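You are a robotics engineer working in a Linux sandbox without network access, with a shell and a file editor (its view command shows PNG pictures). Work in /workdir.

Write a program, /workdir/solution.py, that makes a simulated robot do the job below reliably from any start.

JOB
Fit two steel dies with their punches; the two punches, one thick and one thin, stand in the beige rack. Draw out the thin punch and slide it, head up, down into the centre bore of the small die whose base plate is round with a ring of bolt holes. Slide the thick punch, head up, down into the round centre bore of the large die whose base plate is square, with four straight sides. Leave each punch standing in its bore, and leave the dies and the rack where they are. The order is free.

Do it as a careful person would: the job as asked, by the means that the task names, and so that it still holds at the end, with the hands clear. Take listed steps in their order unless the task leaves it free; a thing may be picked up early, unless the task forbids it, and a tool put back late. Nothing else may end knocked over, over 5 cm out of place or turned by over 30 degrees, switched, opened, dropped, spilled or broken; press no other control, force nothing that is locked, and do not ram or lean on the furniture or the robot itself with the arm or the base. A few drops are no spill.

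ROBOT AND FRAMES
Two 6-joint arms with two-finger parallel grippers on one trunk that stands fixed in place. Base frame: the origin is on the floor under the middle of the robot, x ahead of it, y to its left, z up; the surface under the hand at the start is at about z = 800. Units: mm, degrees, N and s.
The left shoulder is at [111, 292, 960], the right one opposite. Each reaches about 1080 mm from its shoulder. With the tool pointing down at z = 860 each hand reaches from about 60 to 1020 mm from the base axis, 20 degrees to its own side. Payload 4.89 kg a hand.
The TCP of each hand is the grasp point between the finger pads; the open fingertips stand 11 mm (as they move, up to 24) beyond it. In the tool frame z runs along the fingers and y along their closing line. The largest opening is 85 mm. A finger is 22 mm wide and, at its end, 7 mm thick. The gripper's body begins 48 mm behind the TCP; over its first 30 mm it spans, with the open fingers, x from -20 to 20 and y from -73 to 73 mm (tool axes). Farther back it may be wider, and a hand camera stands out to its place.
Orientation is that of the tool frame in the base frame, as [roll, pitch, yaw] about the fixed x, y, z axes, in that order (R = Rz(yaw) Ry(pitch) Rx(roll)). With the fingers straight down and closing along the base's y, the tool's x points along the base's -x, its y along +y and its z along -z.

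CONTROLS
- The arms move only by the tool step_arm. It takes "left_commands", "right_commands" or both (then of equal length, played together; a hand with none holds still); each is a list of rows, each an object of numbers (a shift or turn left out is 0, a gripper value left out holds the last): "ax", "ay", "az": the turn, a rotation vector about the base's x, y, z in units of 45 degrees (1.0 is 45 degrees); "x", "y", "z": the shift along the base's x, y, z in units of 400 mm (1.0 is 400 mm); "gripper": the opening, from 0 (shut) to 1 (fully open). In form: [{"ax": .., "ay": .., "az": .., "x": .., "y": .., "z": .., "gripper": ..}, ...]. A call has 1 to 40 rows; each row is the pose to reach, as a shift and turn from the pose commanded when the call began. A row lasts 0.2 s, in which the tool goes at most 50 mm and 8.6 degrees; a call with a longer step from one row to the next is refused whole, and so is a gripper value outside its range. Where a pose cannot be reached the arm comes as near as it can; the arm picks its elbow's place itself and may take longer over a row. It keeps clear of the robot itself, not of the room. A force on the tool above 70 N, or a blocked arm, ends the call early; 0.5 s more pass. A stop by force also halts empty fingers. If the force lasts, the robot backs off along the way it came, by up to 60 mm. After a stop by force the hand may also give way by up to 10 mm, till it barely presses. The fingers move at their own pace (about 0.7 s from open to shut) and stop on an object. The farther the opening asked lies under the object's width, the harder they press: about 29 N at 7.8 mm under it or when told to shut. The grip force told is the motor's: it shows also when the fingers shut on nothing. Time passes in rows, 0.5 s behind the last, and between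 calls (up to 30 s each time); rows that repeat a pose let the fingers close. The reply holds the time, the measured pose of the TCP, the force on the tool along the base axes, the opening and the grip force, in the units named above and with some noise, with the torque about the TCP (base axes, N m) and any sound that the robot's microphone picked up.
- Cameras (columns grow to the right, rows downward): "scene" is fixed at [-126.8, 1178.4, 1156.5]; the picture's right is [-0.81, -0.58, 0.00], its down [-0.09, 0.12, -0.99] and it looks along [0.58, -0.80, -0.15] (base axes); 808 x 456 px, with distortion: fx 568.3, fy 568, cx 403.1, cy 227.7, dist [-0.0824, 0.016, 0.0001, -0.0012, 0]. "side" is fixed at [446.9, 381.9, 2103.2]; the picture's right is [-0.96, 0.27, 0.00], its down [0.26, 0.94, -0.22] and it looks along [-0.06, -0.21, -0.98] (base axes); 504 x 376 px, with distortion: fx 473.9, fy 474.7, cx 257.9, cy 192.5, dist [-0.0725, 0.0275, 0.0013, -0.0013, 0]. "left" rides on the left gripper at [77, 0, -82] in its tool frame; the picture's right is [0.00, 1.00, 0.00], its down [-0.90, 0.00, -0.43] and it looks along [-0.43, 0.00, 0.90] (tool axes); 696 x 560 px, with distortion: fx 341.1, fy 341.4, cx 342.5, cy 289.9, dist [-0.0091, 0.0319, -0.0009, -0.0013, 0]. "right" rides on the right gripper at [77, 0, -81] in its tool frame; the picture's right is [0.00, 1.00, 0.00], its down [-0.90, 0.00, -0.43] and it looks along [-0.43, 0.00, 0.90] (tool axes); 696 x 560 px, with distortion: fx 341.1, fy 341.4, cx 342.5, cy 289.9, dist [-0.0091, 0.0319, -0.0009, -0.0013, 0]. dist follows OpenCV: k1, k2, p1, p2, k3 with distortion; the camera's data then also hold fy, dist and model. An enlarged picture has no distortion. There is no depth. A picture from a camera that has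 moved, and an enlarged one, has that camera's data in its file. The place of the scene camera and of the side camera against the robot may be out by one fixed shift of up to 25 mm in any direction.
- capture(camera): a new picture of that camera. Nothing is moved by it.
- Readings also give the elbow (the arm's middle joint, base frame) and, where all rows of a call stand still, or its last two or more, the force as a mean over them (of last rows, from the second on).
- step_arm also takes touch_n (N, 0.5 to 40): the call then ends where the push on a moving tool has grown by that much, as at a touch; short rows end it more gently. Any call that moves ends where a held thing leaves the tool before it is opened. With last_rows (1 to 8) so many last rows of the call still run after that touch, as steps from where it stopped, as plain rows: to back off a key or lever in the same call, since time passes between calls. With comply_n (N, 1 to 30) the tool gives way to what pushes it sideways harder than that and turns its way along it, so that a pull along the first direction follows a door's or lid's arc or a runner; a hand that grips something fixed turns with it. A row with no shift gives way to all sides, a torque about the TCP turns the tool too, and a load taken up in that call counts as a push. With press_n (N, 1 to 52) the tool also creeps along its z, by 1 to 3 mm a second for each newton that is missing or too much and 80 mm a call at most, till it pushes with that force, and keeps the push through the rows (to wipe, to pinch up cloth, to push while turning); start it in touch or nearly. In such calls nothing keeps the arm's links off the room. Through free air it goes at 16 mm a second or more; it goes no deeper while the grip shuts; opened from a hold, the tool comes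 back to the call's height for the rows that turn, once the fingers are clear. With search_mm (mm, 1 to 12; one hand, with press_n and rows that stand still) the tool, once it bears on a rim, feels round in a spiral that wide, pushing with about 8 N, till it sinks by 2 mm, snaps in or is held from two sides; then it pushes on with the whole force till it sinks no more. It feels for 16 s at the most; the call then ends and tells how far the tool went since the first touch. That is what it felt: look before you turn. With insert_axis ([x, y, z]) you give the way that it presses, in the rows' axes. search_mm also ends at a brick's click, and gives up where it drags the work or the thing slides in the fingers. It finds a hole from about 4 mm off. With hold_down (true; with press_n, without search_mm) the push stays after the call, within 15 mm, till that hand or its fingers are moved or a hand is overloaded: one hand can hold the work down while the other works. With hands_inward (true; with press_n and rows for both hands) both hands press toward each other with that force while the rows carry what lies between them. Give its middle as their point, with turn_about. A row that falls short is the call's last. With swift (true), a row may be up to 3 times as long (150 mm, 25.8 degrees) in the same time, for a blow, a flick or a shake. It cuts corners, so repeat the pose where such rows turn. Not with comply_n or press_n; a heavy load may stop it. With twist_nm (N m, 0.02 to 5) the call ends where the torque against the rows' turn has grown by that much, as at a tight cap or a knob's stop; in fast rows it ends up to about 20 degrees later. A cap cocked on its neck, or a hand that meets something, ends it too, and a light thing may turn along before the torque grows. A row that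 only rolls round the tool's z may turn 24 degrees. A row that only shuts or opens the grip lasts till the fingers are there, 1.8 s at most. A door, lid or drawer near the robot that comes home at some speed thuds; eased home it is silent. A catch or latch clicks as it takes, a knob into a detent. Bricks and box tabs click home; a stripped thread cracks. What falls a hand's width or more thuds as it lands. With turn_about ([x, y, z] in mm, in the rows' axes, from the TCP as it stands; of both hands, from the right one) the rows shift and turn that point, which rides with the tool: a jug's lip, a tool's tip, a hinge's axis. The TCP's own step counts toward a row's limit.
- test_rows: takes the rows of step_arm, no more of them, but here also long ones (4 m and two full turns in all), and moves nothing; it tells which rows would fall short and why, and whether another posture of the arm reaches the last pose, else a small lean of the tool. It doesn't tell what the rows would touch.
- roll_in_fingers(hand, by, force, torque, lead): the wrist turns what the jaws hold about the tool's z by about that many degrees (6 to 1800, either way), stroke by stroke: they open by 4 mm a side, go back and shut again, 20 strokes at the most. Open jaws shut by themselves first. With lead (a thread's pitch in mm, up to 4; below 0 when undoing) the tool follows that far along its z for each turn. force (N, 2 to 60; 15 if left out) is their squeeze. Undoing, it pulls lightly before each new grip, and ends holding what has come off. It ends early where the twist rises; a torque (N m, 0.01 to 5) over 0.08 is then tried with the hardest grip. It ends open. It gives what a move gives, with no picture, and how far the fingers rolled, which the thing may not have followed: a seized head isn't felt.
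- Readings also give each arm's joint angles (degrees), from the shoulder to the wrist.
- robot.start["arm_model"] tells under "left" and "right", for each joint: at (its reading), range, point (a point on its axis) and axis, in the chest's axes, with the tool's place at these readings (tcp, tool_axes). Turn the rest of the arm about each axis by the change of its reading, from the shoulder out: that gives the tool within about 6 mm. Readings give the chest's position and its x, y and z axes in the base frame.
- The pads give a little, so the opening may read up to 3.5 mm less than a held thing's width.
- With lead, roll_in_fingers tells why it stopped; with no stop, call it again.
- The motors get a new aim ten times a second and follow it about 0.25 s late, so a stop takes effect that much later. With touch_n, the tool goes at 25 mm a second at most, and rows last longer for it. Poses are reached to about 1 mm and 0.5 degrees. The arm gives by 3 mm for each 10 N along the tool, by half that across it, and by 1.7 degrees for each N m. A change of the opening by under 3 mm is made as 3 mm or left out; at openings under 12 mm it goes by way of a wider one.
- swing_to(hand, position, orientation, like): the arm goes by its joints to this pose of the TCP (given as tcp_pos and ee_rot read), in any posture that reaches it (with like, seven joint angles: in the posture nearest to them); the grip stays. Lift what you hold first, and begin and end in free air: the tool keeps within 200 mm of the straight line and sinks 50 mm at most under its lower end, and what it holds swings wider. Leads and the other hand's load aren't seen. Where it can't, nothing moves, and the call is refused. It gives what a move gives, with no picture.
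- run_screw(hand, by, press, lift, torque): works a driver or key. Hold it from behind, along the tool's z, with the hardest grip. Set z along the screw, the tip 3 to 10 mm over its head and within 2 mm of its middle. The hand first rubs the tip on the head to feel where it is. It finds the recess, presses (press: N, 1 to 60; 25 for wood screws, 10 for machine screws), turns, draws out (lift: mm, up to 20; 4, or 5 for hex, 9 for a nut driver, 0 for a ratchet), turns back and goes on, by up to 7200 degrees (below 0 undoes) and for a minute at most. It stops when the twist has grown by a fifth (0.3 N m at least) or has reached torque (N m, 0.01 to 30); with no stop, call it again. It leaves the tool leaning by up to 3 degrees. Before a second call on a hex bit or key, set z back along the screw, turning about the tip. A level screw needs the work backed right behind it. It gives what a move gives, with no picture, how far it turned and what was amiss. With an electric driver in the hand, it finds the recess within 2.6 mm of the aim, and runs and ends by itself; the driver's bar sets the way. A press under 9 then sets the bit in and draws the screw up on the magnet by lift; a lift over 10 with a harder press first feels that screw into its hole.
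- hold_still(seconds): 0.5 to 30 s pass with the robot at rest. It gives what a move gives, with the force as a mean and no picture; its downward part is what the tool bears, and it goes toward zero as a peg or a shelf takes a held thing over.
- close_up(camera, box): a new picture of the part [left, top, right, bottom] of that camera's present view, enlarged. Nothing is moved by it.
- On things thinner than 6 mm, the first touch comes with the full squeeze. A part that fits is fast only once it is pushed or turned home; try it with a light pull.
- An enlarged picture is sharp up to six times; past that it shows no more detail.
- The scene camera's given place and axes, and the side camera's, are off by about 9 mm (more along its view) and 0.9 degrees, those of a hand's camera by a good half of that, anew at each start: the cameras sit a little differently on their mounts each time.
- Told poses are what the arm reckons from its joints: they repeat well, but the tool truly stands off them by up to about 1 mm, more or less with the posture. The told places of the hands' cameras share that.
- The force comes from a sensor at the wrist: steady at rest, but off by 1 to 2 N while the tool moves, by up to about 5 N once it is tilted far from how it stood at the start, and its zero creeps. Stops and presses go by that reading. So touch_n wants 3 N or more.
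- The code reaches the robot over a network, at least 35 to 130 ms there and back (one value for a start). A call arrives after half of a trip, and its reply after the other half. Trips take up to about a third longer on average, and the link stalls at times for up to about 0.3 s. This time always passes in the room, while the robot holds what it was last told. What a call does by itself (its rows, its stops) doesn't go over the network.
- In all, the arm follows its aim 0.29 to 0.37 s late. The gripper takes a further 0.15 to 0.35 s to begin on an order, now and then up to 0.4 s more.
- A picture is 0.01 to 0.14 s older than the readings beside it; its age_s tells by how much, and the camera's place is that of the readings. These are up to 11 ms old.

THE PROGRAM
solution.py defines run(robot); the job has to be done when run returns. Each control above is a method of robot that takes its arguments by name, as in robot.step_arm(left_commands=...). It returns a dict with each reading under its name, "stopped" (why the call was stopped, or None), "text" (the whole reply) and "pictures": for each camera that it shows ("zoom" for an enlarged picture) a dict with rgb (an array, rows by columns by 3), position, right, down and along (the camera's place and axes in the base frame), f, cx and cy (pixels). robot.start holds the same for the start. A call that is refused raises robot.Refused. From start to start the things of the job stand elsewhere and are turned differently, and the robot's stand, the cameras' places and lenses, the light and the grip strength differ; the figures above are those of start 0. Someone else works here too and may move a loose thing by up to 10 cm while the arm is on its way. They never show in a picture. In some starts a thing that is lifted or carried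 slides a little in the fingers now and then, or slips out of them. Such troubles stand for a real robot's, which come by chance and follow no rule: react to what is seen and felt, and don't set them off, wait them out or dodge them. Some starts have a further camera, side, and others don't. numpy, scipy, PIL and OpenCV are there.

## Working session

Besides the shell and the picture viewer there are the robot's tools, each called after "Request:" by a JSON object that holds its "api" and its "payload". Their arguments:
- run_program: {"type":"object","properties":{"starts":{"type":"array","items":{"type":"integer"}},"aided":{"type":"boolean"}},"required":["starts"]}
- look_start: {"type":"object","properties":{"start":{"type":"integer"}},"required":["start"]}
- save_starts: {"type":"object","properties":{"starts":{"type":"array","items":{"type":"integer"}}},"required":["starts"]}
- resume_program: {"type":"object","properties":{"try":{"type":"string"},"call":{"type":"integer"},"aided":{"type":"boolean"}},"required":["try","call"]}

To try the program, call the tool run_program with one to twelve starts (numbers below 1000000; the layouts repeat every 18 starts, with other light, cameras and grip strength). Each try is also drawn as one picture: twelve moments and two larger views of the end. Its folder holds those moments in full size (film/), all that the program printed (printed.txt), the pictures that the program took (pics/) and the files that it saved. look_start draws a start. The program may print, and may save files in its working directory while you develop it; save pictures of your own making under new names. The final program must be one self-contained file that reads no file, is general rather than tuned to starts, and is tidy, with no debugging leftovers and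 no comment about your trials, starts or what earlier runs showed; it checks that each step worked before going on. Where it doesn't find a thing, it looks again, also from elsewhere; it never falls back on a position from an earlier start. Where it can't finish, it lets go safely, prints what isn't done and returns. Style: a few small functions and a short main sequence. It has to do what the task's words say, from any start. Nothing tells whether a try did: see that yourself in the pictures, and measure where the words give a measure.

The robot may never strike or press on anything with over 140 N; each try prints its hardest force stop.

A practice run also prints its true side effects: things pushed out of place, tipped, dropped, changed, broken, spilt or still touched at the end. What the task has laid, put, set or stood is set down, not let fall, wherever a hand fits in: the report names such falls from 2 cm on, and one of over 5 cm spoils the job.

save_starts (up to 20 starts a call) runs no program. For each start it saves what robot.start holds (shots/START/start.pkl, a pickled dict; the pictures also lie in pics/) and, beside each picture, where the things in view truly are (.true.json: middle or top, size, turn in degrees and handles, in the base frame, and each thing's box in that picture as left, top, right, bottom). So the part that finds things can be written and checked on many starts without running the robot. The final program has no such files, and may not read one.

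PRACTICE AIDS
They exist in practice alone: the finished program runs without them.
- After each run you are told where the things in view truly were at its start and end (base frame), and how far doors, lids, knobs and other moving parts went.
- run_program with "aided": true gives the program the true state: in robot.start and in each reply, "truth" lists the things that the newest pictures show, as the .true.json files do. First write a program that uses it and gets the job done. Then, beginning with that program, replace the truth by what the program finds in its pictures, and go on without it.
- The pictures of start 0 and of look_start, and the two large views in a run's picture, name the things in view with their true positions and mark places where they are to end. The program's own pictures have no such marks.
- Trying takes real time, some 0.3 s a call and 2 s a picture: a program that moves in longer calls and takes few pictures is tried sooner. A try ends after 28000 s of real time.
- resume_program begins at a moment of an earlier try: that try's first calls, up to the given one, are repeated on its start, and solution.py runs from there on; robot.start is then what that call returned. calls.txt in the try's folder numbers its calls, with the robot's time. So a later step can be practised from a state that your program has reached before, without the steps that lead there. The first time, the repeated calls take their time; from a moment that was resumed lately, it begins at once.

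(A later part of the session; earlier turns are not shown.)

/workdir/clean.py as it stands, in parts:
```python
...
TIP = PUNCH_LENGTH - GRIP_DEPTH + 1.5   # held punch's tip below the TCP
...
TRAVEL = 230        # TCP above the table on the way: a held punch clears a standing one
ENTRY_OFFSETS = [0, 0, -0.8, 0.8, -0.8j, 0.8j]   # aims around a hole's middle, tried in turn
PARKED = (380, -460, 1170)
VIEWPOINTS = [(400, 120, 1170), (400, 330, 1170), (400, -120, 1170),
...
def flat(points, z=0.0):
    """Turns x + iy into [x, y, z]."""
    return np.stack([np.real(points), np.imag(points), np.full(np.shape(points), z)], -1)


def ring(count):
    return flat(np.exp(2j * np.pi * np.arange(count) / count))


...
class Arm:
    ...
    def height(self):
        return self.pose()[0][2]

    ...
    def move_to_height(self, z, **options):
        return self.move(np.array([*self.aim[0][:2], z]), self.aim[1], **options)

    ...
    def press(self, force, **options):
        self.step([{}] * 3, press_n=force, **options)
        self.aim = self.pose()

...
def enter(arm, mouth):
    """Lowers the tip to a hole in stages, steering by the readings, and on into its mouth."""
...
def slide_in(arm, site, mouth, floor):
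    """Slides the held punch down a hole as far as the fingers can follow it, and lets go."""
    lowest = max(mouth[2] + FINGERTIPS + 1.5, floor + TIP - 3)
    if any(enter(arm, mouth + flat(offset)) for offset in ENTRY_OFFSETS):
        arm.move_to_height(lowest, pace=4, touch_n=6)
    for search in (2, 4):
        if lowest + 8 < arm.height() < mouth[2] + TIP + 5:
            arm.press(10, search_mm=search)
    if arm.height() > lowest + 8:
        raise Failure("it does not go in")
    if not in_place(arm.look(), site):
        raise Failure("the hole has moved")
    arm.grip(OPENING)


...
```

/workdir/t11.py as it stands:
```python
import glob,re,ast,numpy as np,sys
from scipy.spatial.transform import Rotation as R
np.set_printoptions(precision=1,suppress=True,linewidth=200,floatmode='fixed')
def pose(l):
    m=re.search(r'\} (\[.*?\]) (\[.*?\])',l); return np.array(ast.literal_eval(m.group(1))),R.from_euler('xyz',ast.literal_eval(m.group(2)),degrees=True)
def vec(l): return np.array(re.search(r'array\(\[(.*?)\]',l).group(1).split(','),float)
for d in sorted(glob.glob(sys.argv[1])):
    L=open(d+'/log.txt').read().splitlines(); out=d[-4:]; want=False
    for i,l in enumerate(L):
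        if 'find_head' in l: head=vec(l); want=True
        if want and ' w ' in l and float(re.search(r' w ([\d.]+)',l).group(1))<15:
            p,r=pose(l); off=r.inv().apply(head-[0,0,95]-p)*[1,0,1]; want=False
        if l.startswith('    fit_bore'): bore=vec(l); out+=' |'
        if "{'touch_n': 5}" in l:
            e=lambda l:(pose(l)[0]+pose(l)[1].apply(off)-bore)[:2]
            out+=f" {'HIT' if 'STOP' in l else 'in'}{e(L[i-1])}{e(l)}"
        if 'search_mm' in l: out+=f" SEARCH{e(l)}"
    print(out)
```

```bash
cd /workdir; grep -h "touch_n': 6" runs/00[6-9]*/log.txt runs/011*/log.txt | cut -c1-150; python3 t11.py 'runs/009*'
```

```text
77 t 119.9 l {'touch_n': 6} [607.5, 121.6, 881.5] [179.9, -0.2, 179.9] F [0.1, -0.7, -1.5] w 12.0 32.3 
73 t 112.7 l {'touch_n': 6} [570.4, 360.7, 881.1] [179.9, 0.1, -180.0] F [-0.2, 0.3, -0.1] w 11.9 23.9 
73 t 109.8 l {'touch_n': 6} [619.1, 325.0, 880.6] [179.9, 0.0, -179.9] F [-0.2, -0.3, 0.2] w 12.0 43.7 
45 t 60.8 l {'touch_n': 6} [529.4, 93.0, 869.3] [-180.0, 0.1, 180.0] F [-0.5, -0.1, 0.7] w 9.2 29.9 
74 t 106.6 l {'touch_n': 6} [520.0, 284.9, 880.9] [179.9, -0.1, -179.6] F [0.5, 0.5, 0.0] w 12.0 30.3 
47 t 62.7 l {'touch_n': 6} [375.0, 55.8, 869.4] [179.9, 0.0, -180.0] F [0.1, -0.4, -0.4] w 9.3 42.5 
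47 t 62.2 l {'touch_n': 6} [425.1, -6.2, 869.5] [-179.8, 0.1, -180.0] F [-0.4, 0.1, -0.5] w 9.2 25.0 
78 t 110.5 l {'touch_n': 6} [619.9, 128.4, 880.9] [179.9, -0.1, -180.0] F [-0.2, 0.1, -0.8] w 12.1 25.8 
47 t 64.3 l {'touch_n': 6} [607.0, -48.3, 868.7] [-180.0, 0.0, -180.0] F [-0.2, -0.3, -0.2] w 9.2 30.3 
78 t 112.8 l {'touch_n': 6} [539.4, 145.8, 880.8] [179.8, 0.1, -180.0] F [0.3, -0.5, -0.4] w 11.9 30.8 
94 t 149.7 l {'touch_n': 6} [555.9, 395.9, 880.9] [-180.0, 0.0, -180.0] F [-0.2, -0.6, -0.4] w 12.1 23.4 
45 t 62.8 l {'touch_n': 6} [317.9, 18.2, 868.9] [180.0, -0.1, 179.9] F [-0.2, -0.3, -0.4] w 9.3 27.9 
47 t 63.4 l {'touch_n': 6} [338.0, 92.8, 868.9] [180.0, 0.0, -179.9] F [0.0, 0.2, -0.4] w 9.4 29.7 
78 t 111.4 l {'touch_n': 6} [494.5, 258.2, 880.9] [180.0, 0.0, 180.0] F [-0.2, -0.2, -0.5] w 11.9 29.8 
45 t 58.7 l {'touch_n': 6} [367.0, 132.3, 869.4] [-180.0, 0.0, 179.6] F [-0.3, 0.0, 0.3] w 9.2 21.6 
74 t 102.6 l {'touch_n': 6} [420.6, 300.0, 881.1] [-180.0, 0.0, -179.9] F [-0.1, 0.5, -0.8] w 12.0 21.6 
45 t 65.2 l {'touch_n': 6} [402.5, 138.0, 869.0] [180.0, 0.0, 179.8] F [0.1, -0.2, -0.6] w 9.2 32.2 
75 t 108.3 l {'touch_n': 6} [454.0, 339.3, 880.6] [-180.0, -0.1, -179.9] F [0.1, 0.3, -1.2] w 12.1 20.4 
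47 t 63.7 l {'touch_n': 6} [369.3, 15.8, 868.9] [-179.8, 0.0, -180.0] F [-0.5, 0.0, -0.5] w 9.1 39.5 
78 t 111.4 l {'touch_n': 6} [402.1, 136.9, 881.0] [179.8, -0.1, -179.7] F [-0.1, 0.0, -0.4] w 12.0 39.4 
50 t 71.2 l {'touch_n': 6} [418.8, 115.2, 868.6] [180.0, 0.0, -179.9] F [-0.4, -0.8, 0.1] w 9.1 32.5 
96 t 144.1 l {'touch_n': 6} [607.6, 122.2, 880.9] [-179.6, -0.2, 179.7] F [0.4, -0.6, -1.1] w 12.0 32.6 
48 t 67.7 l {'touch_n': 6} [402.3, 284.2, 869.2] [-179.9, 0.0, -180.0] F [-0.8, 0.1, 0.1] w 9.4 24.9 
80 t 120.0 l {'touch_n': 6} [569.6, 360.4, 881.2] [-179.9, 0.0, -180.0] F [-0.1, 0.1, -0.3] w 11.9 24.4 
48 t 65.2 l {'touch_n': 6} [546.0, 86.1, 868.4] [180.0, 0.1, 179.9] F [0.2, -0.3, 0.5] w 9.2 43.5 
80 t 116.2 l {'touch_n': 6} [618.9, 325.2, 880.2] [180.0, -0.1, 179.9] F [0.0, -0.5, -0.2] w 12.0 43.3 
48 t 64.7 l {'touch_n': 6} [339.2, 105.2, 869.3] [179.9, -0.1, 179.8] F [-0.5, -0.4, -0.2] w 9.3 43.0 
82 t 116.3 l {'touch_n': 6} [467.1, 298.2, 882.0] [179.9, 0.0, 179.8] F [-0.1, 0.2, -0.7] w 12.1 43.4 
60 t 83.1 l {'touch_n': 6} [447.4, 186.7, 868.7] [-180.0, 0.1, 179.8] F [0.4, -0.3, 0.6] w 9.3 22.8 
92 t 135.1 l {'touch_n': 6} [555.8, 396.1, 881.1] [-179.9, 0.2, 179.8] F [-0.6, -0.4, -0.3] w 12.1 23.6 
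48 t 67.0 l {'touch_n': 6} [318.0, 18.2, 869.2] [-180.0, 0.0, 180.0] F [-0.6, -0.5, -0.3] w 9.3 27.1 
80 t 119.9 l {'touch_n': 6} [512.3, 266.5, 881.5] [-180.0, 0.0, 180.0] F [0.1, 0.3, -0.7] w 12.2 27.0 
50 t 100.2 l {'touch_n': 6} [427.6, -130.2, 874.2] [179.9, 0.0, 179.9] F [-0.7, 0.2, 0.6] w 9.2 30.0 STOP stopped in row 7 (left hand): the force on t
103 t 174.6 l {'touch_n': 6} [529.6, 92.5, 871.8] [179.8, 0.3, 179.9] F [-1.2, 0.1, 1.6] w 8.8 30.8 STOP stopped in row 10 (left hand): the force on t
244 t 430.5 l {'touch_n': 6} [520.4, 284.7, 881.6] [179.9, -0.1, 179.9] F [-0.6, 0.5, -0.5] w 11.6 30.6 
50 t 105.5 l {'touch_n': 6} [426.9, -129.6, 874.9] [180.0, 0.1, -179.9] F [-0.5, 0.8, 2.7] w 9.2 32.7 
85 t 157.5 l {'touch_n': 6} [403.6, 138.3, 869.5] [179.8, 0.2, 179.9] F [-0.1, -0.3, -0.2] w 8.8 33.2 
t100 | in[-0.1  0.1][-0.1  0.1] | HIT[0.2 0.2][0.2 0.4] HIT[ 0.1 -0.4][0.2 0.8] in[ 0.4 -0.4][ 0.2 -0.5]
t101 | in[ 0.2 -0.0][-0.1  0.1] | in[-0.4  0.2][-0.1 -0.1]
t102 | in[-0.3 -0.4][-0.3 -0.7] | in[ 0.2 -0.3][ 0.1 -0.2]
t106 | in[-0.3  0.4][-0.1  0.4] | in[0.4 0.5][-0.3  0.3]
t108 | HIT[-0.6  0.3][-0.6  0.4] HIT[0.2 0.5][-0.3  0.1] in[-0.2  0.2][0.2 0.4] | in[ 0.1 -0.2][0.3 0.1]
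t109 | in[-0.3  0.0][0.1 0.1] | in[ 0.3 -0.4][0.2 0.7]
```

```bash
cd /workdir; python3 - <<'E'
s=open('clean.py').read()
s=s.replace('''ENTRY_OFFSETS = [0, 0, -0.8, 0.8, -0.8j, 0.8j]   # aims around a hole's middle, tried in turn
''','')
s=s.replace('''    if any(enter(arm, mouth + flat(offset)) for offset in ENTRY_OFFSETS):
        arm.move_to_height(lowest, pace=4, touch_n=6)
    for search in (2, 4):
        if lowest + 8 < arm.height() < mouth[2] + TIP + 5:
            arm.press(10, search_mm=search)
''','''    aims = [mouth, mouth, *(mouth + 0.8 * ring(6)), *(mouth + 1.6 * ring(12))]
    if any(enter(arm, aim) for aim in aims):
        arm.move_to_height(lowest, pace=4, touch_n=6)
    if lowest + 8 < arm.height() < mouth[2] + TIP + 5:
        arm.press(10, search_mm=4)
''')
open('clean.py','w').write(s)
E
cat clean.py wrap.py fault.py > solution.py; python3 -m pyflakes clean.py; awk 'length>105' clean.py
```

```text
python3.13: No module named pyflakes
```

Request:
{"api": "run_program", "payload": {"starts": [121,135], "aided": true}}

```text
start 121: the program ran to its end; ended at 380 s after 254 calls; force stops 0; side effects: none; picture: runs/012_start121/film.png
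truly, at the start (base frame, mm): thin punch middle [412.0, -130.0, 853.0], turned -90.0 degrees; 19b-110 die bore top [529.0, 93.0, 800.0], turned -67.0 degrees; thick punch middle [448.0, -130.0, 853.0], turned -90.0 degrees; 19b-410 die bore top [520.0, 285.0, 800.0], turned 153.0 degrees; small parts tray middle [535.0, -130.0, 810.0], turned -90.0 degrees; square-flanged die middle [514.0, 272.0, 828.0], turned 152.0 degrees; small hex key middle [614.0, -325.0, 809.0], turned -90.0 degrees; punch rack middle [430.0, -130.0, 818.0], turned -90.0 degrees; hex die insert middle [712.0, 285.0, 806.0], turned -90.0 degrees; large hex die lock screw middle [777.0, 268.0, 844.0], turned to 0.0 degrees (shut 0.0, open 360.0); field meter middle [442.0, -320.0, 816.0], turned -90.0 degrees; large hex die middle [777.0, 268.0, 831.0], turned -93.0 degrees; stub punch bag middle [674.0, 60.0, 837.0], turned -90.0 degrees; punch blank bag middle [789.0, -7.0, 840.0], turned -90.0 degrees; large hex-bored die middle [732.0, 136.0, 828.0], turned -92.0 degrees; round-flanged die middle [539.0, 96.0, 822.0], turned -72.0 degrees
truly, at the end (base frame, mm): thin punch middle [529.0, 92.0, 847.0], turned -79.0 degrees; 19b-110 die bore top [529.0, 93.0, 800.0], turned -67.0 degrees; thick punch middle [520.0, 285.0, 847.0], turned -89.0 degrees; square-flanged die middle [514.0, 272.0, 828.0], turned 152.0 degrees; round-flanged die middle [539.0, 96.0, 822.0], turned -72.0 degrees; hex die insert middle [712.0, 285.0, 806.0], turned -90.0 degrees; large hex die lock screw middle [777.0, 268.0, 844.0], turned to 0.0 degrees (shut 0.0, open 360.0); large hex die middle [777.0, 268.0, 831.0], turned -93.0 degrees; large hex-bored die middle [732.0, 136.0, 828.0], turned -92.0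 degrees; field meter's power key middle [380.0, -366.0, 832.0], slid to -0.0 (shut 0.0, open 2.0); stub punch bag middle [674.0, 60.0, 837.0], turned -90.0 degrees; field meter middle [442.0, -320.0, 816.0], turned -90.0 degrees; large hex-bored die middle [812.0, 140.0, 828.0], turned -92.0 degrees; labelled insert pack middle [758.0, 59.0, 824.0], turned -90.0 degrees; small hex-bored die middle [844.0, 424.0, 822.0], turned -96.0 degrees; punch blank bag middle [789.0, -7.0, 840.0], turned -90.0 degrees
truly, parts that move: large hex die lock screw turns from 0 (shut) to 360 (open) degrees: 0 at the start, 0 to 0 on the way, 0 at the end; field meter's power key slides from 0 (shut) to 2 (open) mm: -0 at the start, -0 to -0 on the way, -0 at the end
Trouble with the thin punch: INJECTED.
The thin punch stands in the round die.
The thick punch stands in the square die.

start 135: the program ran to its end; ended at 359 s after 230 calls; force stops 0; side effects: none; picture: runs/012_start135/film.png
truly, at the start (base frame, mm): thin punch middle [412.0, -180.0, 853.0], turned -90.0 degrees; 19b-110 die bore top [418.0, 75.0, 800.0], turned 44.0 degrees; thick punch middle [448.0, -180.0, 853.0], turned -90.0 degrees; small parts tray middle [535.0, -180.0, 810.0], turned -90.0 degrees; punch rack middle [430.0, -180.0, 818.0], turned -90.0 degrees; square-flanged die middle [547.0, 305.0, 828.0], turned -141.0 degrees; stub punch bag middle [674.0, 10.0, 837.0], turned -90.0 degrees; small hex key middle [615.0, -375.0, 809.0], turned -90.0 degrees; field meter middle [442.0, -370.0, 816.0], turned -90.0 degrees; punch blank bag middle [789.0, -57.0, 840.0], turned -90.0 degrees; round-flanged die middle [412.0, 83.0, 822.0], turned 38.0 degrees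; labelled insert pack middle [758.0, 9.0, 824.0], turned -90.0 degrees; field meter's power key middle [380.0, -416.0, 832.0], slid to -0.0 (shut 0.0, open 2.0); hex die insert middle [712.0, 235.0, 806.0], turned -90.0 degrees; large hex-bored die middle [732.0, 86.0, 828.0], turned -92.0 degrees; large hex die lock screw middle [777.0, 218.0, 844.0], turned to 0.0 degrees (shut 0.0, open 360.0)
truly, at the end (base frame, mm): thin punch middle [418.0, 75.0, 847.0], turned -78.0 degrees; 19b-110 die bore top [418.0, 75.0, 800.0], turned 44.0 degrees; thick punch middle [538.0, 315.0, 847.0], turned -90.0 degrees; square-flanged die middle [547.0, 305.0, 828.0], turned -141.0 degrees; hex die insert middle [712.0, 235.0, 806.0], turned -90.0 degrees; large hex die lock screw middle [777.0, 218.0, 844.0], turned to 0.0 degrees (shut 0.0, open 360.0); large hex die middle [777.0, 218.0, 831.0], turned -93.0 degrees; round-flanged die middle [412.0, 83.0, 822.0], turned 38.0 degrees; field meter's power key middle [380.0, -416.0, 832.0], slid to -0.0 (shut 0.0, open 2.0); large hex-bored die middle [732.0, 86.0, 828.0], turned -92.0 degrees; field meter middle [442.0, -370.0, 816.0], turned -90.0 degrees; small hex-bored die middle [844.0, 374.0, 822.0], turned -96.0 degrees; large hex-bored die middle [812.0, 90.0, 828.0], turned -92.0 degrees; stub punch bag middle [674.0, 10.0, 837.0], turned -90.0 degrees; marker pen middle [884.0, 221.0, 805.0], turned -48.0 degrees; small round-bored die middle [903.0, 373.0, 822.0], turned -96.0 degrees
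truly, parts that move: field meter's power key slides from 0 (shut) to 2 (open) mm: -0 at the start, -0 to -0 on the way, -0 at the end; large hex die lock screw turns from 0 (shut) to 360 (open) degrees: 0 at the start, 0 to 0 on the way, 0 at the end
Trouble with the thin punch: INJECTED.
The thin punch stands in the round die.
The thick punch stands in the square die.
```

```bash
cd /workdir; cp clean.py solution.py; python3 -c "import solution"
```

```text
(no output)
```

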